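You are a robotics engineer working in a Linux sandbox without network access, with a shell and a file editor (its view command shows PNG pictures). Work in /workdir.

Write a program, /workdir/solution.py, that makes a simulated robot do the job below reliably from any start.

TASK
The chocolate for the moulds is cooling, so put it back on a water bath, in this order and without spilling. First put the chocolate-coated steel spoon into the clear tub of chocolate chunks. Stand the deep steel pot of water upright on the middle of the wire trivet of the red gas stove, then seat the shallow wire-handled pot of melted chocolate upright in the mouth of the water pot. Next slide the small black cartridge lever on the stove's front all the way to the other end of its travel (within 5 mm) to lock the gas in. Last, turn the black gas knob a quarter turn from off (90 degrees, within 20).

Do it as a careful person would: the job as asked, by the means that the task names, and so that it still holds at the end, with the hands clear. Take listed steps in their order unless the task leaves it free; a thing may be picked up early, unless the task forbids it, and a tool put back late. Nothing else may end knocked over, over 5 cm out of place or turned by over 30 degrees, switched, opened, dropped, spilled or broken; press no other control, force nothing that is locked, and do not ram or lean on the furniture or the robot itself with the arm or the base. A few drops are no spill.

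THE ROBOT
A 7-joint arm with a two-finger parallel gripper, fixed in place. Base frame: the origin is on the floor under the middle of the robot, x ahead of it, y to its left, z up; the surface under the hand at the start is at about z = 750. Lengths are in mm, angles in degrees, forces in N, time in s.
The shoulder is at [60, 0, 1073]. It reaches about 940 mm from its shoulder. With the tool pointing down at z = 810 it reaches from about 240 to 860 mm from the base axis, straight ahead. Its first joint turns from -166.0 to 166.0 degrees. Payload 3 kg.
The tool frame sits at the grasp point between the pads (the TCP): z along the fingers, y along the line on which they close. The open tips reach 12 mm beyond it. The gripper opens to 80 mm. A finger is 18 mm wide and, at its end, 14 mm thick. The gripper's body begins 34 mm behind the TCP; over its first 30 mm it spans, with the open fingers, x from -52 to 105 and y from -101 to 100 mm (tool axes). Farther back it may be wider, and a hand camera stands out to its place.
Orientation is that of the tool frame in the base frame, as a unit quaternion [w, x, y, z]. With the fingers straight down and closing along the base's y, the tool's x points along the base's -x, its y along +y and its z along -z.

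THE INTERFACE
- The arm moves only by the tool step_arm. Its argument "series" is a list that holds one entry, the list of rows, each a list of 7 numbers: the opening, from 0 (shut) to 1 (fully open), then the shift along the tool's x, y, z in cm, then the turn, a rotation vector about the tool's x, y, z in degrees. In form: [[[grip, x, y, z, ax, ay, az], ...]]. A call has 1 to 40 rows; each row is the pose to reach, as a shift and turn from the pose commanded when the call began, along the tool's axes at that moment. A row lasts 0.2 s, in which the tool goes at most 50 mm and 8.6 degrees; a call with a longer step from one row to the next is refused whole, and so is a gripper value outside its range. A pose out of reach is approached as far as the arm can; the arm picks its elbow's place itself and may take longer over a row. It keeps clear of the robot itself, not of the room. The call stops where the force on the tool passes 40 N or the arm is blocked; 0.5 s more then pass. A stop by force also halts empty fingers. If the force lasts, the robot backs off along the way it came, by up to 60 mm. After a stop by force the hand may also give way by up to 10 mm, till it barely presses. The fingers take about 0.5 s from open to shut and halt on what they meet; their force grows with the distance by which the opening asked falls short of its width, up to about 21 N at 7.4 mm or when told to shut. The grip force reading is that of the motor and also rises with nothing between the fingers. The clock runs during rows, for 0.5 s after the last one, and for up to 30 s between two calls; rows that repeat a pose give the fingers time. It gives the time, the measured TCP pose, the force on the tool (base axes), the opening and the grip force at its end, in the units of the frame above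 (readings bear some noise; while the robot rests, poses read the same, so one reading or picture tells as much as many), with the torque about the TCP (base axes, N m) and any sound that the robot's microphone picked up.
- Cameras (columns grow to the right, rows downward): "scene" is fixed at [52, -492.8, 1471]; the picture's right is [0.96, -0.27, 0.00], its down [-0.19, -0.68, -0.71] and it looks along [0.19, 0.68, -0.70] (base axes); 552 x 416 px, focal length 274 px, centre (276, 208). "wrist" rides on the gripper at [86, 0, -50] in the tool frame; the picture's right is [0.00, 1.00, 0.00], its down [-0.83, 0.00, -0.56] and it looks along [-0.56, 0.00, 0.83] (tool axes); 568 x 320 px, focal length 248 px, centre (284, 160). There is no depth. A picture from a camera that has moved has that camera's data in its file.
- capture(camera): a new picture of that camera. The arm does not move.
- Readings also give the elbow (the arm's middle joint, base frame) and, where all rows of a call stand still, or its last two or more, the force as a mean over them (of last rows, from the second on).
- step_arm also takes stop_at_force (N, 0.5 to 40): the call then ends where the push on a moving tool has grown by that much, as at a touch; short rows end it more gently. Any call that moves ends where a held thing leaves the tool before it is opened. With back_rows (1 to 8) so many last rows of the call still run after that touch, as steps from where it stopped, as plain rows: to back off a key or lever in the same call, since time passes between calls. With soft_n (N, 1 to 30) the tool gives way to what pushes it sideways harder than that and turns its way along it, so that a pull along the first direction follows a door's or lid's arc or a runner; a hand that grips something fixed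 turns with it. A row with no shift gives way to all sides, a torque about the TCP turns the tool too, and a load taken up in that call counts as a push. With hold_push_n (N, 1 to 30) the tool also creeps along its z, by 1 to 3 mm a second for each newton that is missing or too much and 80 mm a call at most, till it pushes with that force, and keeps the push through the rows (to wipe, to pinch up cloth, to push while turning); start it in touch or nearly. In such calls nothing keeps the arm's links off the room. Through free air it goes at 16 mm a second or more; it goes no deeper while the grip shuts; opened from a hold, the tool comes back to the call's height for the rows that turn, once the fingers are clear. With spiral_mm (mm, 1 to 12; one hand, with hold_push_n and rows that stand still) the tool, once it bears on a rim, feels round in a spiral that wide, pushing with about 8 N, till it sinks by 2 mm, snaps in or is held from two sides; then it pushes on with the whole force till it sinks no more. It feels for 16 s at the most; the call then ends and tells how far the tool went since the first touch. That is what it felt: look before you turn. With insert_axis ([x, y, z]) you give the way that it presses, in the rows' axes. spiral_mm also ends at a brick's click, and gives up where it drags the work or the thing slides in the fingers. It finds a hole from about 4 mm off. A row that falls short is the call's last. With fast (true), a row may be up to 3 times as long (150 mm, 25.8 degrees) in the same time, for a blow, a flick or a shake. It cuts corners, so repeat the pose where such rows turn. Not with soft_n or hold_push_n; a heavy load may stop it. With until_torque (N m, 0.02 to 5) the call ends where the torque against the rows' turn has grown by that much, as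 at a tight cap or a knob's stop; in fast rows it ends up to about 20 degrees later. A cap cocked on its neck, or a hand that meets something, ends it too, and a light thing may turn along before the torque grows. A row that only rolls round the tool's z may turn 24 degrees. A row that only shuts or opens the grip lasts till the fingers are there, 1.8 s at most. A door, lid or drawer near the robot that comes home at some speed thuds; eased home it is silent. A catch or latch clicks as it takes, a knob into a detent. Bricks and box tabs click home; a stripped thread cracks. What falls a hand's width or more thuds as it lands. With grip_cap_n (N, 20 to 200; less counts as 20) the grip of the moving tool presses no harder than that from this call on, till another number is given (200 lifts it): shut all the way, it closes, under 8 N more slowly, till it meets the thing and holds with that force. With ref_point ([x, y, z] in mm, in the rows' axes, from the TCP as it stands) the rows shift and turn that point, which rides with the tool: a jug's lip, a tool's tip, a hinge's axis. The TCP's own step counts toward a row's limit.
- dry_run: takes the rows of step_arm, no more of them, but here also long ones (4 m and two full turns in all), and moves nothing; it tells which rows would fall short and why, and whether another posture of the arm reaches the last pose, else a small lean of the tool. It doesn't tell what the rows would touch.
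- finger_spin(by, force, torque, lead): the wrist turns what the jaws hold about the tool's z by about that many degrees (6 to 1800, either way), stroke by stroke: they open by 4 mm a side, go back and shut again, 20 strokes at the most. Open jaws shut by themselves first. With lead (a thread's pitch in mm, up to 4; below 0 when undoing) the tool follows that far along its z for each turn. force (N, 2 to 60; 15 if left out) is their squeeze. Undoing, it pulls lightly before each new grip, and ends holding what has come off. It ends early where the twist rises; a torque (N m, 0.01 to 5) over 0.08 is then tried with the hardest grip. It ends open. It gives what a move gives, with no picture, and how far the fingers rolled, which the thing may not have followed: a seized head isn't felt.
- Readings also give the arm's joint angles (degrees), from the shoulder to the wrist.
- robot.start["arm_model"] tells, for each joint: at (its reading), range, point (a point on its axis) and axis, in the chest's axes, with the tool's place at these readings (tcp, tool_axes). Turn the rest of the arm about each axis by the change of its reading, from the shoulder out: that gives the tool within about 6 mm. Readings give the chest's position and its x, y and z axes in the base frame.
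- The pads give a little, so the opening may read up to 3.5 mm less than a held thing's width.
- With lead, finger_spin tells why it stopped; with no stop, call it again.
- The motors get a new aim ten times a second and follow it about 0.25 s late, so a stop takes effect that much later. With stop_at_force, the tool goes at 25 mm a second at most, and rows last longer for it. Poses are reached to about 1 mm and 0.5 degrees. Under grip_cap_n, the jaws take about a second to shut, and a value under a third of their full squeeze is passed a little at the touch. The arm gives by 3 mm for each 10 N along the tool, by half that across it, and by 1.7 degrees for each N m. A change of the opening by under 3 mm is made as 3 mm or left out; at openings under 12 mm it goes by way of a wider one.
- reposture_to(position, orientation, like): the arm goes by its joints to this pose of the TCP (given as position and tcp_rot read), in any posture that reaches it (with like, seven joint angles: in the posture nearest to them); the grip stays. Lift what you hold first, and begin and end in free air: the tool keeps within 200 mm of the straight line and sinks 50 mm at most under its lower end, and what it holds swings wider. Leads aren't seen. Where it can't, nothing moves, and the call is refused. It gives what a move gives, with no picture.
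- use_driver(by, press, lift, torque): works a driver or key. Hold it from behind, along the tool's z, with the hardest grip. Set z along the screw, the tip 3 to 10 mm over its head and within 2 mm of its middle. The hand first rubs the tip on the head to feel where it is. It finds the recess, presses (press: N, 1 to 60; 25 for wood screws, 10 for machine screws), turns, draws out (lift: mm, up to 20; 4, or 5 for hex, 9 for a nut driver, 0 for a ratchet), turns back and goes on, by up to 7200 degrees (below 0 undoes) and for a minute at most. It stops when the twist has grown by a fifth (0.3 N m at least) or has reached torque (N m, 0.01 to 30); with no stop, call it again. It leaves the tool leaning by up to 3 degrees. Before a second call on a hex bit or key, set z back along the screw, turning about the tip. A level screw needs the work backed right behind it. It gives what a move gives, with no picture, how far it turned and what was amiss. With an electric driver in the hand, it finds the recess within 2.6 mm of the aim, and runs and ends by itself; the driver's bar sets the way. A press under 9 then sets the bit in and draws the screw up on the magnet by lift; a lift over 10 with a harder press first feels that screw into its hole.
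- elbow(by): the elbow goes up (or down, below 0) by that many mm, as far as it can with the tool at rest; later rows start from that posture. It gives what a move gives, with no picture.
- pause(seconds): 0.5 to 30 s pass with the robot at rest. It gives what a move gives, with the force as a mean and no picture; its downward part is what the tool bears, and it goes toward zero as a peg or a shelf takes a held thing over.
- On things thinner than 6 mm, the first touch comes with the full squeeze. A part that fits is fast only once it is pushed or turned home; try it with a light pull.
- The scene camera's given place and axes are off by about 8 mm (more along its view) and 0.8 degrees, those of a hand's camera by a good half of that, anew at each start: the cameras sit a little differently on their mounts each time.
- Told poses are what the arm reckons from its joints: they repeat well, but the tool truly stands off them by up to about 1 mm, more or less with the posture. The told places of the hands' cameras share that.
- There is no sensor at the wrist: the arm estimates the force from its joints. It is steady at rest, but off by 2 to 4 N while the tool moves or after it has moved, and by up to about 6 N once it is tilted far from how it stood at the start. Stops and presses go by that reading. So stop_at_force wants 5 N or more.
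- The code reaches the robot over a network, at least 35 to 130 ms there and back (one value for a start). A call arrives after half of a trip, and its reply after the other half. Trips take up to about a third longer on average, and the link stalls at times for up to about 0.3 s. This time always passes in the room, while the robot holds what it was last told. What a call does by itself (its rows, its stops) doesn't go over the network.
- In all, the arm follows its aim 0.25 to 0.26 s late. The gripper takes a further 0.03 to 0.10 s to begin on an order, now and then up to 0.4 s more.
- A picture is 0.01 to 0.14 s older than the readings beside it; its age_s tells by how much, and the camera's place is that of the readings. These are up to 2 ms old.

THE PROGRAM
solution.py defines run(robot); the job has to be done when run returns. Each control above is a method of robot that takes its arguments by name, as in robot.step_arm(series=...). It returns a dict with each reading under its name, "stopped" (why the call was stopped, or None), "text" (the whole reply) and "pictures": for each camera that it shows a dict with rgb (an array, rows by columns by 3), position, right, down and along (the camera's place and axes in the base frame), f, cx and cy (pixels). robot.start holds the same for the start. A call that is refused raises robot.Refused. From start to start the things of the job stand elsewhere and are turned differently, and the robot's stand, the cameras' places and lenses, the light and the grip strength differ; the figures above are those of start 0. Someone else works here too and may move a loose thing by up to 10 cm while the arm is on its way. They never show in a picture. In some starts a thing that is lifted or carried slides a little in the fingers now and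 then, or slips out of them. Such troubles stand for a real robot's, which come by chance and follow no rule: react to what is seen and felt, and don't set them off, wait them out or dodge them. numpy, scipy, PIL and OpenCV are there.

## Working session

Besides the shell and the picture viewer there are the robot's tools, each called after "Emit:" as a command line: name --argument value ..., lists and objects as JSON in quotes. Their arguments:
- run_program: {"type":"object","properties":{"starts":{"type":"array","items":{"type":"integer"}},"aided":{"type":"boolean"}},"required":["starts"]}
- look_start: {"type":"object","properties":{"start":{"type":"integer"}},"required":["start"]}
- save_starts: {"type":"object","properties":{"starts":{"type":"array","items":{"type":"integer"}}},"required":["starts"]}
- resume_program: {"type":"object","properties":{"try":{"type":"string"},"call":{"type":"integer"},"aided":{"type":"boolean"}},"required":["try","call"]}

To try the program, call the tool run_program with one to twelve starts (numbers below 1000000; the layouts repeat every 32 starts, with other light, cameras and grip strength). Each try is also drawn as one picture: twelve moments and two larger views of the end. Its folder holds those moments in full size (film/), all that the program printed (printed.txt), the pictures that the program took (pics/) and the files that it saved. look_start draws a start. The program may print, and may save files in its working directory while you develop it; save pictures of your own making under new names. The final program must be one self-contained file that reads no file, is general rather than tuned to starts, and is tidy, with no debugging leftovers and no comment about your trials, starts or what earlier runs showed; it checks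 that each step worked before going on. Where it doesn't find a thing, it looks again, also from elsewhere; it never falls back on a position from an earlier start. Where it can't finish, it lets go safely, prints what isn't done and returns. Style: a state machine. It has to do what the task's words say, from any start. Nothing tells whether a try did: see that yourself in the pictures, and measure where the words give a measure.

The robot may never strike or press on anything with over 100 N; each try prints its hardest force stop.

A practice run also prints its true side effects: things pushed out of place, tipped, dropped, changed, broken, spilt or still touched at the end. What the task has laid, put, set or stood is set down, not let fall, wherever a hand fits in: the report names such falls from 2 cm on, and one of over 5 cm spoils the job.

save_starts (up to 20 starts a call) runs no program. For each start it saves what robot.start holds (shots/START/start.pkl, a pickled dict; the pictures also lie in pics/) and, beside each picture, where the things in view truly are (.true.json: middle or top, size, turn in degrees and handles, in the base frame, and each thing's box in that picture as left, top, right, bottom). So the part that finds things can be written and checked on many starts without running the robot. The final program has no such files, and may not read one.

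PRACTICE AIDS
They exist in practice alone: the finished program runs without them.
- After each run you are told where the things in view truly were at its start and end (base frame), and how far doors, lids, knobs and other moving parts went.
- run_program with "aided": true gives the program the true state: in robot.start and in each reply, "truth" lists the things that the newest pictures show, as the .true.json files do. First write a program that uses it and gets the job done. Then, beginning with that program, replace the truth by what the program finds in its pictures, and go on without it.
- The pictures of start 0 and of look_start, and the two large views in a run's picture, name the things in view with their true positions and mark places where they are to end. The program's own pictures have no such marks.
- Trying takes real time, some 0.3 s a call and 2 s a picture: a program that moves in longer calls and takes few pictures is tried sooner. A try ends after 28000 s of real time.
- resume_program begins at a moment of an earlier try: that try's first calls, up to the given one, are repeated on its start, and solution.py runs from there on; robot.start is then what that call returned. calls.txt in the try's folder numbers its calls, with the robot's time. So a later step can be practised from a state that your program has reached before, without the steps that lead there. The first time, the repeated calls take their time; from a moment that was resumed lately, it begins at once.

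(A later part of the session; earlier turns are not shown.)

```bash
cd /workdir && ls && cat src/a_head.py && cat src/b_vision.py
```

```text
dev
mk.sh
pics
runs
shots
solution.py
src
start0
tmp
tools
"""Put the melted chocolate back on its water bath.

A state machine lays the spoon in the tub, stands the water pot on the trivet,
seats the melting pot in it, locks the cartridge and turns the gas knob.  Things
are found by matching their outlines in wrist pictures that are flattened onto
the plane of each outline.  Lengths are in mm, angles in degrees, forces in N.
"""
from collections import namedtuple

import cv2
import numpy as np
from scipy.optimize import minimize
from scipy.spatial.transform import Rotation

X, Y, Z = np.eye(3)
TABLE = 750.0
SHOULDER = np.array([60.0, 0.0, 1073.0])
CAMERA = np.array([86.0, 0.0, -50.0])  # the wrist camera, in the tool frame
CAMERA_AXES = np.array([[0, 1, 0], [-0.8269, 0, -0.5625], [-0.5625, 0, 0.8269]])


# ---------------------------------------------------------------- geometry

def way(angle):
    """The level unit vector at this angle from the base's x."""
    return np.array([np.cos(np.radians(angle)), np.sin(np.radians(angle)), 0.0])


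def wrap(angle):
    return (angle + 180) % 360 - 180


def at(point, z):
    return np.array([point[0], point[1], z], float)


def apart(a, b):
    """The level distance between two points."""
    return np.hypot(a[0] - b[0], a[1] - b[1])


def bearing(point):
    return np.degrees(np.arctan2(point[1] - SHOULDER[1], point[0] - SHOULDER[0]))


def turn(axis, angle):
    return Rotation.from_rotvec(axis * np.radians(angle)).as_matrix()


def tool(heading, lean=0.0, toward=None):
    """Fingers down with the camera looking along heading, then tipped by lean."""
    toward = heading if toward is None else toward
    return turn(way(toward - 90), lean) @ turn(Z, heading) @ np.diag([-1.0, 1.0, -1.0])


# ------------------------------------------------------------------ shapes
# Points in a thing's own plane are complex numbers.

def path(*corners):
    """Points about 1 mm apart on the line through the corners."""
    corners = np.array(corners, complex)
    along = np.r_[0, np.cumsum(abs(np.diff(corners)))]
    return np.interp(np.linspace(0, along[-1], int(along[-1]) + 2), along, corners)


def ring(radius):
    return radius * np.exp(2j * np.pi * np.linspace(0, 1, int(2 * np.pi * radius)))


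def rounded_box(half, radius):
    arc = np.exp(0.5j * np.pi * np.linspace(0, 1, 12))
    quarter = half - radius * (1 + 1j) + radius * arc
    side = np.r_[quarter, -quarter[::-1].conj()]
    return path(*side, *-side, side[0])


def mirrored(*lines):
    return [*lines, *(line.conj() for line in lines)]


def wires(*lines):
    """Both edges of 3.4 mm wires along these lines."""
    return [line + side * np.gradient(line) / abs(np.gradient(line))
            for line in lines for side in (1.7j, -1.7j)]


def brown(r, g, b):
    return (r < 145) & (r > 1.06 * g) & (r < 1.5 * g) & (g > 1.06 * b) & (r < 2.1 * b + 10)


def grey(r, g, b):
    return (r < b + 8) & (b < 1.4 * r + 8)


def red(r, g, b):
    return (r > 1.8 * g) & (r > 1.5 * b) & (b > 0.85 * g)


class Shape:
    """An outline, a patch of known colour, and the score that counts as a match."""

    def __init__(self, name, lines, height, enough, yaws=(0,), colour=None, patch=()):
        self.name, self.height, self.enough = name, height, enough
        self.yaws, self.colour, self.patch = np.array(yaws), colour, np.array(patch)
        self.points = np.concatenate(lines)
        tangents = np.concatenate([np.gradient(line) for line in lines])
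        self.edges = -(tangents / abs(tangents)) ** 2  # normals, with their angle doubled
        self.size = abs(self.points).max()


ANY_YAW = range(-180, 180, 4)
SPOON = Shape(
    "spoon",
    [*mirrored(path(-86, -81 + 5j, -72 + 6.5j, -45 + 5j, -15 + 3.3j, 5 + 2.6j, 31 + 3j)),
     60 + ring(18.5) + 9 * ring(18.5).real / 18.5],
    TABLE + 16, 0.3, ANY_YAW, brown, 60 + ring(13))
TUB = Shape(
    "tub", [rounded_box(94.5 + 69j, 27), rounded_box(89.5 + 63j, 22)],
    TABLE + 87, 0.3, range(0, 180, 4), brown, ring(25))
WATER_POT = Shape(
    "water pot", [ring(64.3), ring(56.5)], TABLE + 94, 0.25, colour=grey, patch=ring(40))
STRAP = Shape("water pot's handle", mirrored(path(66 + 7j, 84 + 7j)), TABLE + 94, 0.1, ANY_YAW)
MELTING_POT = Shape(
    "melting pot",
    [ring(64.5), ring(52.5),
     *wires(*mirrored(path(66 + 16j, 122 + 12.5j, 160 + 13j), path(-66 + 14j, -90 + 14j)))],
    TABLE + 56, 0.3, ANY_YAW, brown, ring(40))
TRIVET = Shape("trivet", wires(ring(20), ring(56), ring(104.5)), TABLE + 113, 0.25)
STOVE = Shape(  # about the middle of its top, x pointing to its back
    "stove",
    [path(-127 + 156j, -127 - 156j, 127 - 156j, 127 + 156j, -127 + 156j),
     path(-127 - 89j, 127 - 89j), path(-108 + 115j, -108 - 72j), -79 - 125j + ring(9)],
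    TABLE + 84, 0.25, range(-60, 61, 3), red,
    np.r_[path(-100 - 105j, 110 - 105j), path(-110 + 142j, 110 + 142j)])
PANEL = Shape(  # about the knob's axis, as seen from the front
    "control panel",
    [path(-51 - 34j, -39.5 + 33j), path(-30 + 38j, 68 + 38j), path(74 + 30j, 74 - 34j),
     path(-50 - 34j, 72 - 34j), path(53.3 + 22j, 53.3 - 19j), path(58.3 + 22j, 58.3 - 19j)],
    TABLE + 48, 0.25)

Found = namedtuple("Found", "place yaw score")


# ------------------------------------------------------------------ vision

def project(picture, points):
    """Pixel indices of points that are given in the camera's own axes."""
    depth = np.maximum(points[..., 2:], 1.0)
    pixels = points[..., :2] / depth * picture["f"] + [picture["cx"], picture["cy"]] - 0.5
    return pixels.astype(np.float32)


def sample(image, pixels):
    return cv2.remap(image, np.atleast_2d(pixels[..., 0]), np.atleast_2d(pixels[..., 1]),
                     cv2.INTER_LINEAR)


class Mount:
    """The wrist camera's true place and colour cast, told by its view of the open fingers."""

    PAD_EDGES = (  # from, to, and the way to the brighter side
        ((9, 48.6, 8), (9, 48.7, -5), (0, 1, 0)), ((8, 47.6, -6), (-8, 48.1, -5.4), (0, 1, 0)),
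        ((9, 47.5, 9.1), (9, 41.5, 9.1), (0, 0, 1)), ((-9, 47, -5.4), (-9, 41.5, -5.4), (-1, 0, 0)))

    def __init__(self, pictures):
        self.picture = pictures[0]
        mean = np.mean([picture["rgb"] for picture in pictures], 0).astype(np.float32)
        tone = np.log(mean.mean(2) + 20)
        edge = np.concatenate([np.linspace(a, b, 12) for a, b, _ in self.PAD_EDGES])
        outward = np.repeat([0.5 * np.array(side) for _, _, side in self.PAD_EDGES], 12, 0)
        light, dark = (np.r_[p, p * [1, -1, 1]] for p in (edge + outward, edge - outward))

        def misfit(shift, image):
            step = sample(image, self.pixels(light, shift)) - sample(image, self.pixels(dark, shift))
            return -np.tanh(step).mean(-1)

        shifts = np.mgrid[-14:15, -14:15, -21:22:3].reshape(3, -1, 1).transpose(1, 2, 0)
        rough = shifts[misfit(shifts, cv2.GaussianBlur(tone, (0, 0), 2)).argmin(), 0]
        sharp = cv2.GaussianBlur(tone, (0, 0), 1)
        fit = minimize(lambda shift: misfit(shift, sharp)[0], rough, method="Nelder-Mead",
                       options={"initial_simplex": rough + np.r_[[[0, 0, 0]], np.eye(3)]})
        self.shift, self.contrast = fit.x, -fit.fun
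        plates = np.array([(9, y, z) for y in (-51, 51) for z in range(-4, 8)])
        white = sample(mean, self.pixels(plates, self.shift))[0].mean(0)
        self.gain = np.float32(white.mean() / white * [0.93, 1.02, 1.05] * 90 / mean[:220].mean())

    def pixels(self, points, shift):
        return project(self.picture, (points - CAMERA) @ CAMERA_AXES.T - shift)

    def free(self, gap):
        """A mask of the pixels that the fingers leave free."""
        mask = np.ones(self.picture["rgb"].shape[:2], np.float32)
        for side in (1, -1):
            for block in (((-1, 11), (15, 11), (-1, -7), (15, -7)),
                          ((6, -5), (17, -5), (16, -36), (30, -36))):
                corners = [(x, side * (gap / 2 + y), z) for x in (-11, 11) for y, z in block]
                outline = self.pixels(np.array(corners), self.shift).astype(np.int32)
                cv2.fillConvexPoly(mask, cv2.convexHull(outline), 0)
        return mask


class View:
    """A wrist picture, corrected for the camera's mount."""

    def __init__(self, picture, gap, mount):
        self.picture = picture
        self.axes = np.array([picture["right"], picture["down"], picture["along"]])
        self.eye = picture["position"] + mount.shift @ self.axes
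        self.rgb = picture["rgb"] * mount.gain
        self.free = mount.free(gap)

    def colours(self, points):
        """The colours seen at points of the room, and which of the points are in sight."""
        pixels = project(self.picture, (points - self.eye) @ self.axes.T)
        return sample(self.rgb, pixels), sample(self.free, pixels) > 0.99


def edge_field(rgb):
    """Edge normals with doubled angles; their length is near 1 on any clear edge."""
    tone = cv2.GaussianBlur(np.log(rgb + 25), (0, 0), 0.8)
    slope = np.gradient(tone, axis=1) + 1j * np.gradient(tone, axis=0)
    field = (slope ** 2).mean(2)
    return field / (cv2.dilate(abs(field), np.ones((3, 3))) + 0.025 ** 2)


def correlate(field, points, weights, margin):
    """The mean of field times weights at the points, for every shift within the margin."""
    stencil = np.zeros((2 * margin + 1,) * 2, np.complex64)
    cells = tuple(np.round(part).astype(int) + margin for part in (points.imag, points.real))
    np.add.at(stencil, cells, weights / len(points))
    pairs = (np.dstack([a.real, a.imag]).astype(np.float32) for a in (field, stencil))
    return cv2.matchTemplate(*pairs, cv2.TM_CCORR)


def match(views, shape, origin, reach, yaws, cell, plane=(X, Y)):
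    """The best pose of the shape within reach of the origin, on a grid with this cell."""
    margin, span = int(shape.size / cell) + 2, int(reach / cell)
    steps = np.arange(-span - margin, span + margin + 1) * cell
    grid = origin + steps[None, :, None] * plane[0] + steps[:, None, None] * plane[1]
    edges, tint, count = 0, 0, 0
    for view in views:
        rgb, seen = view.colours(grid)
        seen = cv2.erode(seen.astype(np.uint8), np.ones((5, 5)))
        edges, count = edges + seen * edge_field(rgb), count + seen
        if shape.colour:
            tint = tint + seen * shape.colour(*cv2.split(cv2.blur(rgb, (3, 3))))
    edges, tint = edges / np.maximum(count, 1), tint / np.maximum(count, 1)
    best = Found(origin, 0.0, 0.0)
    for yaw in yaws:
        spin = np.exp(1j * np.radians(yaw))
        score = correlate(edges, shape.points * spin / cell, shape.edges * spin ** 2, margin)
        if shape.colour:
            score *= np.minimum(2 * correlate(tint, shape.patch * spin / cell, 1, margin), 1)
        row, column = np.unravel_index(score.argmax(), score.shape)
        if score[row, column] > best.score:
            best = Found(grid[row + margin, column + margin], float(yaw), score[row, column])
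    return best


def find(views, shape, near, reach):
    """Search roughly, then finely, at the height of near.  None if nothing fits."""
    rough = match(views, shape, near, reach, shape.yaws, 2.5)
    yaws = rough.yaw + np.arange(-4, 4.1, 0.5) if len(shape.yaws) > 1 else shape.yaws
    fine = match(views, shape, rough.place, 6, yaws, 1.0)
    return fine if fine.score >= shape.enough else None
```

```bash
cd /workdir && cat dev/aided.py && cat mk.sh
```

```text
import numpy as np, cv2, pickle
from scipy.spatial.transform import Rotation
X,Y,Z=np.eye(3)
say=print
def print(*a):
    with open('log.txt','a') as f: say(*a,file=f)
    if a[0] in('MOVED','STOP'): say(str(a).replace('.0,',',').replace('.0]',']').replace(', ',',').replace("'",''))
TABLE=750.; SHOULDER=np.array([60.,0,1073])
DOWN=np.diag([-1.,1.,-1.])
def rot(axis,deg): return Rotation.from_rotvec(np.asarray(axis,float)*np.radians(deg)).as_matrix()
def way(deg): return np.array([np.cos(np.radians(deg)),np.sin(np.radians(deg)),0])
def wrap(d): return (d+180)%360-180
def bearing(p): return np.degrees(np.arctan2(p[1]-SHOULDER[1],p[0]-SHOULDER[0]))
def at(p,z): return np.array([p[0],p[1],z],float)
def tool(heading,lean=0,toward=None):
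    toward=heading if toward is None else toward
    return rot(way(toward-90),lean)@rot(Z,heading)@DOWN
def split(p,R):
    z=R[:,2]; ax=np.cross(-Z,z); n=np.linalg.norm(ax)
    tilt=ax/n*np.arctan2(n,-z[2]) if n>1e-9 else np.zeros(3)
    f=-(Rotation.from_rotvec(-tilt).as_matrix()@R)[:,0]
    b=bearing(p-207*z)+45
    return tilt,b+wrap(np.degrees(np.arctan2(f[1],f[0]))-b)
CAM_P=np.array([86.,0,-50]); CAM_A=np.array([-0.5625,0,0.8269])
def view(target,dist,R): return np.asarray(target,float)-R@(CAM_A*dist+CAM_P)
def stretch(p,R):
    d=p-207*R[:,2]-SHOULDER; a=d@R[:,2]
    return np.hypot(a,np.linalg.norm(d-a*R[:,2])-88)
class Arm:
    def __init__(s,robot):
        s.robot=robot; s.r=robot.start; s.grip=robot.start['finger_gap']/80; s.T={}; s.n=0; s.held=None; s.note(robot.start)
    def note(s,r):
        if 'position' in r: s.r=r
        for t in r.get('truth') or []:
            n=t['name']; o=s.T.get(n)
            if o and n in('dessert spoon','chocolate chunk tub','steel water pot','melting pot','stove trivet') and n!=s.held:
                k='centre' if 'centre' in t else 'top'
                if np.linalg.norm(np.subtract(t[k],o[k]))>6: print('MOVED',n,o[k],o['yaw'],'->',t[k],t['yaw'],'t',s.r['clock'],'tcp',s.r['position'])
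            s.T[n]=t
        if r['stopped'] and 'as much as' not in r['stopped']: print('STOP',r['clock'],r['stopped'],r['position'],r['contact_force'])
    @property
    def p(s): return np.array(s.r['position'],float)
    @property
    def R(s):
        w,x,y,z=s.r['tcp_rot']; return Rotation.from_quat([x,y,z,w]).as_matrix()
    def send(s,poses,**kw):
        p0,R0=s.p,s.R
        rows=[[float(s.grip),*map(float,R0.T@(p-p0)/10),*map(float,np.degrees(Rotation.from_matrix(R0.T@R).as_rotvec()))] for p,R in poses]
        s.note(s.robot.step_arm(series=[rows],**kw)); return s.r['stopped']
    def move(s,p,R=None,step=45,turn=7.5,gap=None):
        if R is None: R=s.R
        if gap is not None: s.grip=gap/80
        p=np.asarray(p,float); p0=s.p; t0,h0=split(p0,s.R); t1,h1=split(p,R)
        ang=np.hypot(h1-h0,np.degrees(np.linalg.norm(t1-t0)))*1.1
        n=max(1,int(np.ceil(1.571*max(np.linalg.norm(p-p0)/step,ang/turn))))
        legs=max(int(np.ceil(n/40)),int(np.ceil(ang/165)),1); n=int(np.ceil(n/legs))
        for k in range(legs):
            u=(k+(1-np.cos(np.pi*np.arange(1,n+1)/n))/2)/legs
            if s.send([(p0+(p-p0)*v,Rotation.from_rotvec(t0+(t1-t0)*v).as_matrix()@tool(h0+(h1-h0)*v)) for v in u]): break
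        if np.linalg.norm(s.p-p)>4: print('SHORT',p.round(),s.p,s.r['joint angles'])
        return s.r['stopped']
    def feel(s,p,R=None,step=3,force=6):
        if R is None: R=s.R
        p=np.asarray(p,float); p0=s.p; n=min(40,max(1,int(np.ceil(np.linalg.norm(p-p0)/step))))
        return s.send([(p0+(p-p0)*(i+1)/n,R) for i in range(n)],stop_at_force=force)
    def jaws(s,gap,n=3):
        s.grip=gap/80; s.send([(s.p,s.R)]*n)
    def travel(s,p,R,level=1000,**kw):
        if s.p[2]<level-5: s.move(at(s.p,level),**kw)
        s.move(at(p,max(p[2],level)),R,**kw)
        if p[2]<level: s.move(p,R,**kw)
    def look(s,name):
        r=s.robot.capture(camera='wrist'); s.note(r); s.n+=1
        pickle.dump(dict(pic=r['pictures']['wrist'],T=dict(s.T),p=s.p,R=s.R,gap=s.r['finger_gap']),open(f'v_{s.n:02d}_{name}.pkl','wb'))
    def show(s,tag,*names):
        r=s.r
        t=f"{tag:9s} t {r['clock']} p {r['position']} f {r['contact_force']} gap {r['finger_gap']} gf {r['gripper_force']} q {[round(x) for x in r['joint angles']]}{' TOUCH' if r['stopped'] else ''}"
        for n in names:
            o=s.T.get(n); t+=' | '+str(o and [o[k] for k in o if k in('centre','top','yaw','tilt','now')])
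        print(t.replace('.0,',',').replace('.0]',']').replace(', ',','))
SP,TB,WP,MP='dessert spoon','chocolate chunk tub','steel water pot','melting pot'
def spoon(a): t=a.T[SP]; return np.array(t['centre']),t['yaw']+180
def tub(a): t=a.T[TB]; return at(t['centre'],838),t['yaw']+180
def water(a): t=a.T[WP]; h=t['yaw']+90; return np.array(t['centre'])-18*way(h)+[0,0,47],h
def melt(a): t=a.T[MP]; h=t['yaw']+270; return np.array(t['centre'])-41*way(h)+[0,0,22],h
def trivet(a): return np.array(a.T['stove trivet']['top'])
def settle(a,find,hover,name,**kw):
    for i in range(4):
        o=find(a); p,R=hover(*o)
        a.move(p,R,**kw); a.look(name); n=find(a)
        if np.linalg.norm(n[0]-o[0])<5: return n
def do_spoon(a):
    c,h=tub(a); b=bearing(c); R=tool(b,5); a.travel(view(c,290,R),R); a.look('tub')
    c,h=spoon(a); R=tool(0,-15); a.travel(view(c,260,R),R); a.look('spoon')
    R=tool(40,-15); a.move(view(c,220,R),R); a.look('spoon2')
    def grasp(c,h):
        R=tool(h,28,h-90); return at(c-20*way(h),774.5)-3*R[:,2]*[1,1,0],R
    def hover(c,h):
        p,R=grasp(c,h); return p+[0,0,95]-35*way(h),R
    a.move(a.p+[0,0,30],gap=80)
    c,h=settle(a,spoon,hover,'spoon_hover')
    p,R=grasp(c,h); a.move(p+[0,0,60],R,gap=26); a.move(p+[0,0,20],R,step=15); a.feel(p,R,step=2.5); a.show('sp down',SP)
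    a.held=SP; a.jaws(0,4); a.show('sp shut',SP); a.look('spoon_grip')
    a.move(a.p+[0,0,40],step=10); a.move(at(a.p,930),step=25); a.show('sp up',SP); a.look('spoon_held')
    def release(c,h):
        d=h-21; p=c-6*way(h-90)-18*way(d)+[0,0,10]
        for extra in range(0,16,2):
            R=rot(way(bearing(p)-90),extra)@tool(d,28,d-90)
            if stretch(p+[0,0,20],R)<705: break
        print('extra',extra,stretch(p,R)); return p,R
    def hover(c,h):
        p,R=release(c,h); return p+[0,0,100]-30*way(h),R
    c,h=settle(a,tub,hover,'tub_hover',step=35)
    p,R=release(c,h); a.move(p+[0,0,25],R,step=20); a.show('tub over',SP); a.feel(p-[0,0,5],R,step=2,force=5); a.show('tub down',SP)
    a.jaws(22,4); a.show('tub open',SP,'long chocolate shard'); a.move(a.p+[0,0,60],step=12); a.show('tub up',SP); a.held=None
    c,h=tub(a); b=bearing(c); R=tool(b,5); a.move(view(c,260,R),R,gap=80); a.look('tub_after'); a.show('spoon end',SP,TB)
    R=tool(b,-20); a.move(view(c,200,R),R); a.look('tub_after2')
def do_water(a):
    t=trivet(a); R=tool(bearing(t),0); a.travel(view(t,260,R),R); a.look('trivet')
    c,h=water(a); b=bearing(c); R=tool(b,-20); a.travel(view(c,240,R),R); a.look('water')
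    def grasp(c,h):
        b=bearing(c); hd=b+(h-b+90)%180-90
        side=1 if wrap(hd-b)<0 else -1
        return c+57.5*way(hd+90*side)-[0,0,20],tool(hd),side
    def hover(c,h):
        p,R,side=grasp(c,h); return c+[0,0,85],R
    c,h=settle(a,water,hover,'water_hover')
    p,R,side=grasp(c,h); a.move(p+[0,0,45],R,gap=44); a.feel(p,R,step=5,force=10); a.show('wp down',WP)
    a.held=WP; a.jaws(0,5); a.show('wp shut',WP); a.look('water_grip')
    a.move(p+[0,0,30],step=6); a.show('wp lift',WP)
    a.move(p+[0,0,150],R,step=18); a.show('wp up',WP); a.look('water_held')
    t=trivet(a); b=bearing(t); R=tool(b+90*side,4,b); p=t-54*way(b)+[0,0,74]
    a.move(p+[0,0,35],R,step=24,turn=5); a.show('wp over',WP); a.look('trivet_hover')
    a.feel(p-[0,0,12],R,step=3,force=6); a.show('wp set',WP)
    a.jaws(44,4); a.move(a.p+[0,0,70],step=15); a.show('wp end',WP,'stove trivet'); a.held=None
    c,h=water(a); R=tool(b,10); a.move(view(c,230,R),R,gap=80); a.look('water_after')
    R=tool(b,-8); a.move(view(c,190,R),R); a.look('water_after2')
def do_melt(a):
    c,h=melt(a); R=tool(bearing(c)/2,-10); a.move(at(view(c,280,R),1080),R); a.move(view(c,280,R),R); a.look('melt')
    def grasp(c,h,lean=36):
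        R=tool(h,lean,h+180); return c+84*way(h)+2*R[:,2]-[0,0,.5],R
    def hover(c,h):
        p,R=grasp(c,h); return p+[0,0,100],R
    c,h=settle(a,melt,hover,'melt_hover')
    p,R=grasp(c,h); a.move(p+[0,0,30],R,gap=62,step=25); a.feel(p,R,step=4,force=8); a.show('mp down',MP)
    a.held=MP; a.jaws(0,5); a.show('mp shut',MP); a.look('melt_grip')
    p,R=grasp(c,h,39); a.move(p+[0,0,30],R,step=6); a.show('mp lift',MP)
    a.move(p+[0,0,100],R,step=15); a.look('melt_held')
    w,_=water(a); p,R=grasp(w+[0,0,9],150,39)
    a.move(at(p+[-130,90,0],1035),R,step=22,turn=4); a.show('mp mid',MP); a.look('melt_mid')
    a.move(at(p,1035),R,step=22,turn=4); a.show('mp over',MP,WP); a.look('melt_over')
    a.move(p+[0,0,40],R,step=10); a.feel(p-[0,0,5],R,step=2.5,force=5); a.show('mp set',MP,WP)
    a.jaws(62,4); a.show('mp open',MP); a.move(a.p+[0,0,90],step=15); a.held=None; a.look('melt_after'); a.show('mp end',MP,WP)
def do_controls(a):
    L=('cartridge lever','gas knob')
    k=np.array(a.T[L[1]]['pivot']); R=tool(-1,35)
    a.move(at(a.p-[150,0,0],1080)); a.move(at(k-[130,28,0],1000),tool(0,0)); 
    Rt=tool(-1,-25); a.move(view(k+[-10,-28,10],210,Rt),Rt); a.look('panel_top')
    a.move(at(k-[110,28,0],900),tool(0,0)); a.move(k+[-70,-28,58],R,gap=80); a.look('panel'); a.show('panel')
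    l=at(a.T[L[0]]['centre'],818)
    a.move(l+[-11,0,32],R,gap=0); a.look('lever_over'); a.feel(l+[-11,0,-20],R,step=4,force=14); a.show('lever',*L)
    a.move(l+[-15,0,30],R); a.move(k+[-70,-28,58],R,gap=80); a.look('panel_locked')
    gap=56; k=k-[27,0,0]
    def tip(phi):
        f=np.radians(phi); return k+[0,gap/2-13*np.cos(f)-4.5*np.sin(f),15-13*np.sin(f)+4.5*np.cos(f)]
    a.move(tip(0)+[0,0,20],R,gap=gap); a.send([(tip(0)+[0,0,z],R) for z in (15,10,5)]+[(tip(f),R) for f in range(0,81,8)],stop_at_force=15); a.show('knob',*L)
    a.move(k+[0,0,2],R,step=5); a.jaws(0,5); a.show('pinch',*L); a.jaws(40,3)
    a.move(k+[-43,-28,58],R); a.jaws(80); a.look('panel_done'); a.move(k+[-150,0,200],tool(0,0)); a.show('end',*L)
def run(robot):
    a=Arm(robot)
    print('scene cam',robot.start['pictures']['scene']['position'])
    for b,r,l in ((15,290,-10),(-35,290,-10),(-25,500,-6),(0,500,-6),(25,500,-6)):
        a.move(at(SHOULDER+r*way(b),1150),tool(b,l),gap=80); a.look('survey')
    do_spoon(a); do_water(a); do_melt(a); do_controls(a)
#!/bin/bash
cat "$@" > /workdir/solution.py
```

```bash
cd /workdir && cat tools/data.py tools/ev.py tools/mont.py; echo ------; cat tmp/t2.py; echo -----; cat tmp/t4.py; echo ----; cat tmp/t5.py; nproc; free -g
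```

```text
import glob,pickle,os,re
def runs(pat='0*'): return sorted(d for d in glob.glob('/workdir/runs/'+pat) if os.path.exists(d+'/v_01_survey.pkl'))
def load(d,name):
    return [pickle.load(open(f,'rb')) for f in sorted(glob.glob(f'{d}/v_*_{name}.pkl'))]
import numpy as np
from scipy.spatial.transform import Rotation as Ro
def way(d): return np.array([np.cos(np.radians(d)),np.sin(np.radians(d)),0])
def fixed(d,v):
    x=pickle.load(open('/workdir/tmp/ba.pkl','rb'))[os.path.basename(d)]
    p=dict(v['pic']); A=np.stack([p['right'],p['down'],p['along']],1)
    p['position']=p['position']+A@x[:3]; A=A@Ro.from_rotvec(np.radians(x[3:])).as_matrix()
    p['right'],p['down'],p['along']=A.T; return p
def at(p,z): return np.array([p[0],p[1],z],float)
def spoon(T): t=T['dessert spoon']; return np.array(t['centre']),t['yaw']+180
def tub(T): t=T['chocolate chunk tub']; return at(t['centre'],838),t['yaw']+180
def water(T): t=T['steel water pot']; h=t['yaw']+90; return np.array(t['centre'])-18*way(h)+[0,0,47],h
def melt(T): t=T['melting pot']; h=t['yaw']+270; return np.array(t['centre'])-41*way(h)+[0,0,22],h
def trivet(T): return np.array(T['stove trivet']['top']),-1
import sys,time; sys.path.insert(0,'/workdir/tools')
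import data as D, pickle, os, numpy as np
exec(open('/workdir/src/a_head.py').read()+open('/workdir/src/b_vision.py').read())
BA=pickle.load(open('/workdir/tmp/ba.pkl','rb'))
_m={}
def mount(d):
    if d not in _m: _m[d]=Mount([v['pic'] for v in D.load(d,'survey')])
    return _m[d]
def views(d,*names): return [View(v['pic'],v['gap'],mount(d)) for n in names for v in D.load(d,n)]
def T(d,name): return D.load(d,name)[-1]['T']
def melt(T): c,h=D.melt(T); return c+2.5*way(h),h
def stove(T): return at(np.array(T['stove trivet']['top'])+8*way(-1)-31*way(89),834),-1
def trivet(T): return np.array(T['stove trivet']['top'])+[5.5,1.5,-2],0
TR={SPOON:D.spoon,TUB:D.tub,WATER_POT:D.water,MELTING_POT:melt,STOVE:stove,TRIVET:trivet}
import sys,pickle,cv2,numpy as np,glob
def load(f):
    if f.endswith('.pkl'):
        return pickle.load(open(f,'rb'))['pic']['rgb'][:,:,::-1].copy()
    return cv2.imread(f)
def mont(files,out,cols=2,scale=1.5,flip=True):
    ims=[]
    for f in files:
        im=load(f) if isinstance(f,str) else f
        if flip: im=im[::-1,::-1].copy()
        im=cv2.resize(im,None,fx=scale,fy=scale,interpolation=cv2.INTER_CUBIC)
        if isinstance(f,str): cv2.putText(im,f.split('/')[-1][:-4],(5,15),0,0.5,(0,255,255),1)
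        ims.append(im)
    h=max(i.shape[0] for i in ims); w=max(i.shape[1] for i in ims)
    ims=[cv2.copyMakeBorder(i,0,h-i.shape[0],0,w-i.shape[1],0) for i in ims]
    while len(ims)%cols: ims.append(np.zeros_like(ims[0]))
    cv2.imwrite(out,np.vstack([np.hstack(ims[i:i+cols]) for i in range(0,len(ims),cols)]))
if __name__=='__main__':
    mont(sys.argv[5:],sys.argv[1],int(sys.argv[2]),float(sys.argv[3]),int(sys.argv[4]))
------
exec(open('tools/ev.py').read())
def report(tag,L):
    L=np.array(L); print(f'{tag:26s} n{len(L)} mean',L[:,:3].mean(0).round(1),'sd',L[:,:3].std(0).round(1),'max',abs(L[:,:3]-np.median(L[:,:3],0)).max(0).round(1),'score %.2f..%.2f'%(L[:,3].min(),L[:,3].max()),'%.1fs'%L[:,4].mean(),flush=True)
def test(shape,names,reach,pat='01[123]*',near=None,dz=0):
    L=[]; e=shape.enough; shape.enough=0
    for d in D.runs(pat):
        if '311' in d and not set(names)&{'survey','spoon','tub','tub_hover','spoon2','spoon_hover'}: continue
        c,h=TR[shape](T(d,names[-1])); t=time.time()
        f=find(views(d,*names),shape,at(c+[7.3,-11.6,0] if near is None else near,shape.height+dz),reach)
        dy=wrap(f.yaw-h) if len(shape.yaws)>1 else 0
        if shape is TUB: dy=(dy+90)%180-90
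        L.append([*(f.place-c)[:2],dy,f.score,time.time()-t])
        if apart(f.place,c)>8 or abs(dy)>5: print('  BAD',d[-9:],np.round(L[-1],2))
    report(shape.name+' '+'+'.join(names),L); shape.enough=e
if __name__=='__main__':
    for s,n in((SPOON,'spoon'),(SPOON,'spoon_hover'),(TUB,'tub'),(TUB,'tub_hover'),(WATER_POT,'water'),(WATER_POT,'water_hover'),(MELTING_POT,'melt'),(MELTING_POT,'melt_hover'),(TRIVET,'trivet'),(STOVE,'trivet')):
        test(s,[n],130)
    test(SPOON,['spoon2'],130,'013*')
    for n in('water_after','water_after2'): test(WATER_POT,[n],130,'013*',dz=115)
    test(MELTING_POT,['melt_after'],130,dz=163)
    for s in(SPOON,TUB,WATER_POT,MELTING_POT,TRIVET,STOVE): test(s,['survey'],650,'013*',near=[600,0])
-----
exec(open('tools/ev.py').read())
def ef(rgb,floor,smooth):
    tone=cv2.GaussianBlur(np.log(rgb+25),(0,0),0.7); s=np.gradient(tone,axis=1)+1j*np.gradient(tone,axis=0); f=(s**2).mean(2)
    if smooth: f=cv2.GaussianBlur(f.real,(0,0),smooth)+1j*cv2.GaussianBlur(f.imag,(0,0),smooth); m=cv2.GaussianBlur((abs(s)**2).mean(2),(0,0),smooth)
    else: m=abs(f)
    return f/(cv2.dilate(m,np.ones((3,3)))+floor**2)
def thin(rgb,cell=2.):
    tone=np.clip(np.log(rgb/25+1)*100,0,255).astype(np.uint8)
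    d=np.linalg.norm(tone.astype(np.float32)-cv2.medianBlur(tone,int(15/cell)*2+1),axis=2)
    return d**2/(d**2+45**2)
def ln(*lines):
    p=np.concatenate(lines); t=np.concatenate([np.gradient(l) for l in lines]); return p,-(t/abs(t))**2
eg=np.array([33.5,35+6j,39+11.5j,46+16j,56+18.5j,66+17.5j,76+13.5j,84+7j,88]); bowl=path(*eg,*eg[-2::-1].conj())
bp,bw=ln(bowl); dg=abs(bw.imag)
ch={'t':thin,'e':lambda c:ef(c,.025,0),'s':lambda c:ef(c,.025,.8),'S':lambda c:ef(c,.08,.8),'b':lambda c:brown(*cv2.split(cv2.blur(c,(3,3))))*1.}
parts={'hand':('S',*ln(*mirrored(path(-80+4.5j,-72+5j,-45+4j,-15+2.3j,5+1.6j,31+2j)))),
 'flank':('S',*ln(*mirrored(path(-80+15j,20+11j)))),
 'bowl':('s',bp,bw),'diag':('s',bp,1j*bw.imag*2),'bowl_e':('e',bp,bw),'diag_e':('e',bp,1j*bw.imag*2),
 'in':('s',*ln(60+(bowl-60)*.6)),'out':('s',*ln(60+(bowl-60)*1.4)),
 'brown':('b',60+(bowl-60)*.7,1),'fb1':('b',path(-80+14j,10+10j),1),'fb2':('b',path(-80-14j,10-10j),1),'hb':('b',path(-80,25),1),'th':('t',np.concatenate(mirrored(path(-82+2j,-72+4j,-45+3j,-15+1.5j,5+1j,31+1j))),1),'tf':('t',np.concatenate(mirrored(path(-82+13j,25+9j))),1),'te':('t',path(-92,-104),1),'ti':('t',60+(bowl-60)*.7,1)}
def maps(V,origin,reach,cell):
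    margin,span=int(105/cell)+2,int(reach/cell); st=np.arange(-span-margin,span+margin+1)*cell
    grid=origin+st[None,:,None]*X+st[:,None,None]*Y; F={k:0 for k in ch}; n=0
    for v in V:
        rgb,seen=v.colours(grid); seen=cv2.erode(seen.astype(np.uint8),np.ones((5,5))); n=n+seen
        for k in ch: F[k]=F[k]+seen*ch[k](rgb)
    return {k:F[k]/np.maximum(n,1) for k in F},grid[margin:-margin,margin:-margin],margin
out=[]
for d in D.runs('013*'):
  for names,org,reach,cell in((['survey'],None,500,2.),(['spoon'],0,150,2.),(['spoon2'],0,150,2.),(['spoon_hover'],0,150,2.),(['spoon','spoon2'],0,150,2.)):
    c,h=D.spoon(T(d,names[0])); F,G,mg=maps(views(d,*names),at([650,c[1]-50] if org is None else c,766),reach,cell)
    cand=[]
    for yaw in range(-180,180,3):
        sp=np.exp(1j*np.radians(yaw)); co=lambda k:correlate(F[parts[k][0]],parts[k][1]*sp/cell,parts[k][2]*(sp**2 if parts[k][0] not in'bt' else 1),mg)
        s=np.maximum(co('hand'),0)*np.maximum(co('bowl'),0)*np.minimum(2*co('brown'),1)
        pk=np.argwhere((s==cv2.dilate(s,np.ones((7,7))))&(s>.03))
        for r,q in pk:
            ft=[]
            for k,(c_,p,w) in parts.items():
                pp=p*sp/cell; val=F[c_][np.round(pp.imag).astype(int)+r+mg,np.round(pp.real).astype(int)+q+mg]
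                ft.append((val*np.conj(w*(sp**2 if c_ not in'bt' else 1))).real.mean())
            cand.append([apart(G[r,q],c),abs(wrap(yaw-h)),*(G[r,q]-c)[:2],yaw,*ft])
    out.append((d,'+'.join(names),np.array(cand)))
pickle.dump((list(parts),out),open('tmp/sp.pkl','wb'))
----
import sys
import pickle,numpy as np
names,out=pickle.load(open('tmp/sp.pkl','rb')); np.set_printoptions(linewidth=200,suppress=True,precision=2)
P=lambda x:np.maximum(x,0)
def test(expr,show=False):
    res={}
    for d,n,C in out:
        f=dict(zip([k if k!='in' else 'inn' for k in names],C[:,5:].T)); s=eval(expr,dict(np=np,P=P,mn=np.minimum,mx=np.maximum),f)
        ok=(C[:,0]<9)&(C[:,1]<6); bad=(C[:,0]>20)|(C[:,1]>15)
        i=np.argmax(s*ok); j=np.argmax(s*bad); res.setdefault(n,[]).append((s[i]*ok[i],s[j],C[i],C[j]))
    print(expr)
    for n,L in res.items():
        a=np.array([l[:2] for l in L]); print('  %-8s true %.2f..%.2f false ..%.2f worst ratio %.2f'%(n,a[:,0].min(),a[:,0].max(),a[:,1].max(),(a[:,0]/a[:,1]).min()))
        if show: print('     T',np.mean([l[2] for l in L],0)[5:]); k=np.argmin(a[:,0]/a[:,1]); print('     F',L[k][3][5:],L[k][3][2:5])
print(names)

for e in sys.argv[1:]: test(e,1)
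2
               total        used        free      shared  buff/cache   available
Mem:               3           0           3           0           0           3
Swap:              0           0           0
```

```bash
cd /workdir && d=$(ls -d runs/013* | head -1) && ls runs/ && ls $d && python3 tools/mont.py tmp/m.png 3 1.0 1 $d/v_*survey.pkl $d/v_*_tub.pkl $d/v_*_spoon.pkl $d/v_*_spoon2.pkl $d/v_*spoon_hover.pkl $d/v_*spoon_held.pkl $d/v_*tub_hover.pkl $d/v_*tub_after.pkl
```

```text
002_start1
004_start0
005_start0
006_start0
007_start0
008_start0
009_start0
010_start0
011_start0
012_start1
012_start2
012_start3
012_start4
012_start5
012_start6
012_start7
012_start8
013_start1018
013_start109
013_start1119
013_start1220
013_start210
013_start311
013_start412
013_start513
013_start614
013_start715
013_start816
013_start917
calls.txt
film
film.png
log.txt
pics
printed.txt
solution.py
v_01_survey.pkl
v_02_survey.pkl
v_03_survey.pkl
v_04_survey.pkl
v_05_survey.pkl
v_06_tub.pkl
v_07_spoon.pkl
v_08_spoon2.pkl
v_09_spoon_hover.pkl
v_10_spoon_grip.pkl
v_11_spoon_held.pkl
v_12_tub_hover.pkl
v_13_tub_after.pkl
v_14_tub_after2.pkl
v_15_trivet.pkl
v_16_water.pkl
v_17_water_hover.pkl
v_18_water_grip.pkl
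v_19_water_held.pkl
v_20_trivet_hover.pkl
v_21_water_after.pkl
v_22_water_after2.pkl
v_23_melt.pkl
v_24_melt_hover.pkl
v_25_melt_grip.pkl
v_26_melt_held.pkl
v_27_melt_mid.pkl
v_28_melt_over.pkl
v_29_melt_after.pkl
v_30_panel_top.pkl
v_31_panel.pkl
v_32_lever_over.pkl
v_33_panel_locked.pkl
v_34_panel_done.pkl
```

View /workdir/tmp/m.png

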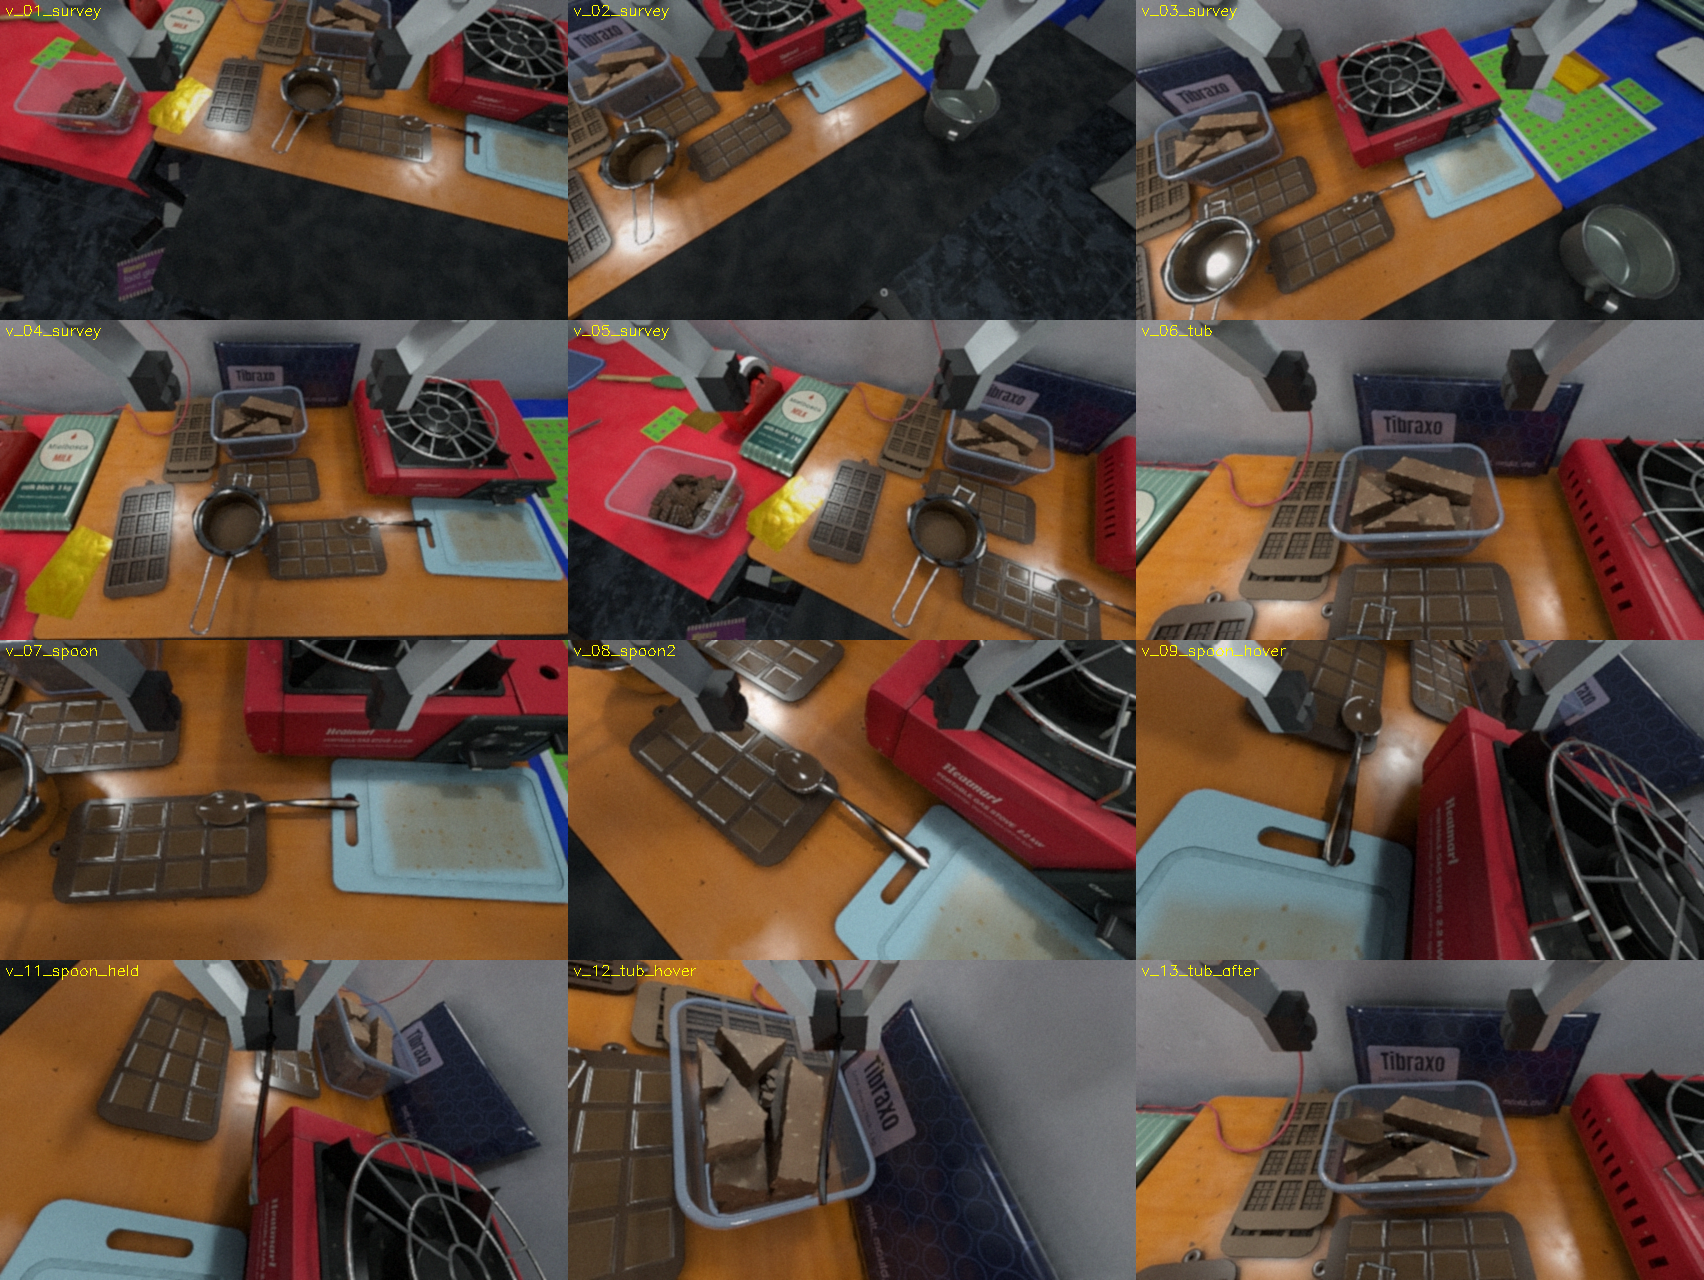

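```bash
cd /workdir && d=runs/013_start1018 && python3 tools/mont.py tmp/m.png 3 1.0 1 $d/v_1[5-9]*.pkl $d/v_2[0-9]*.pkl
```

```text
(no output)
```

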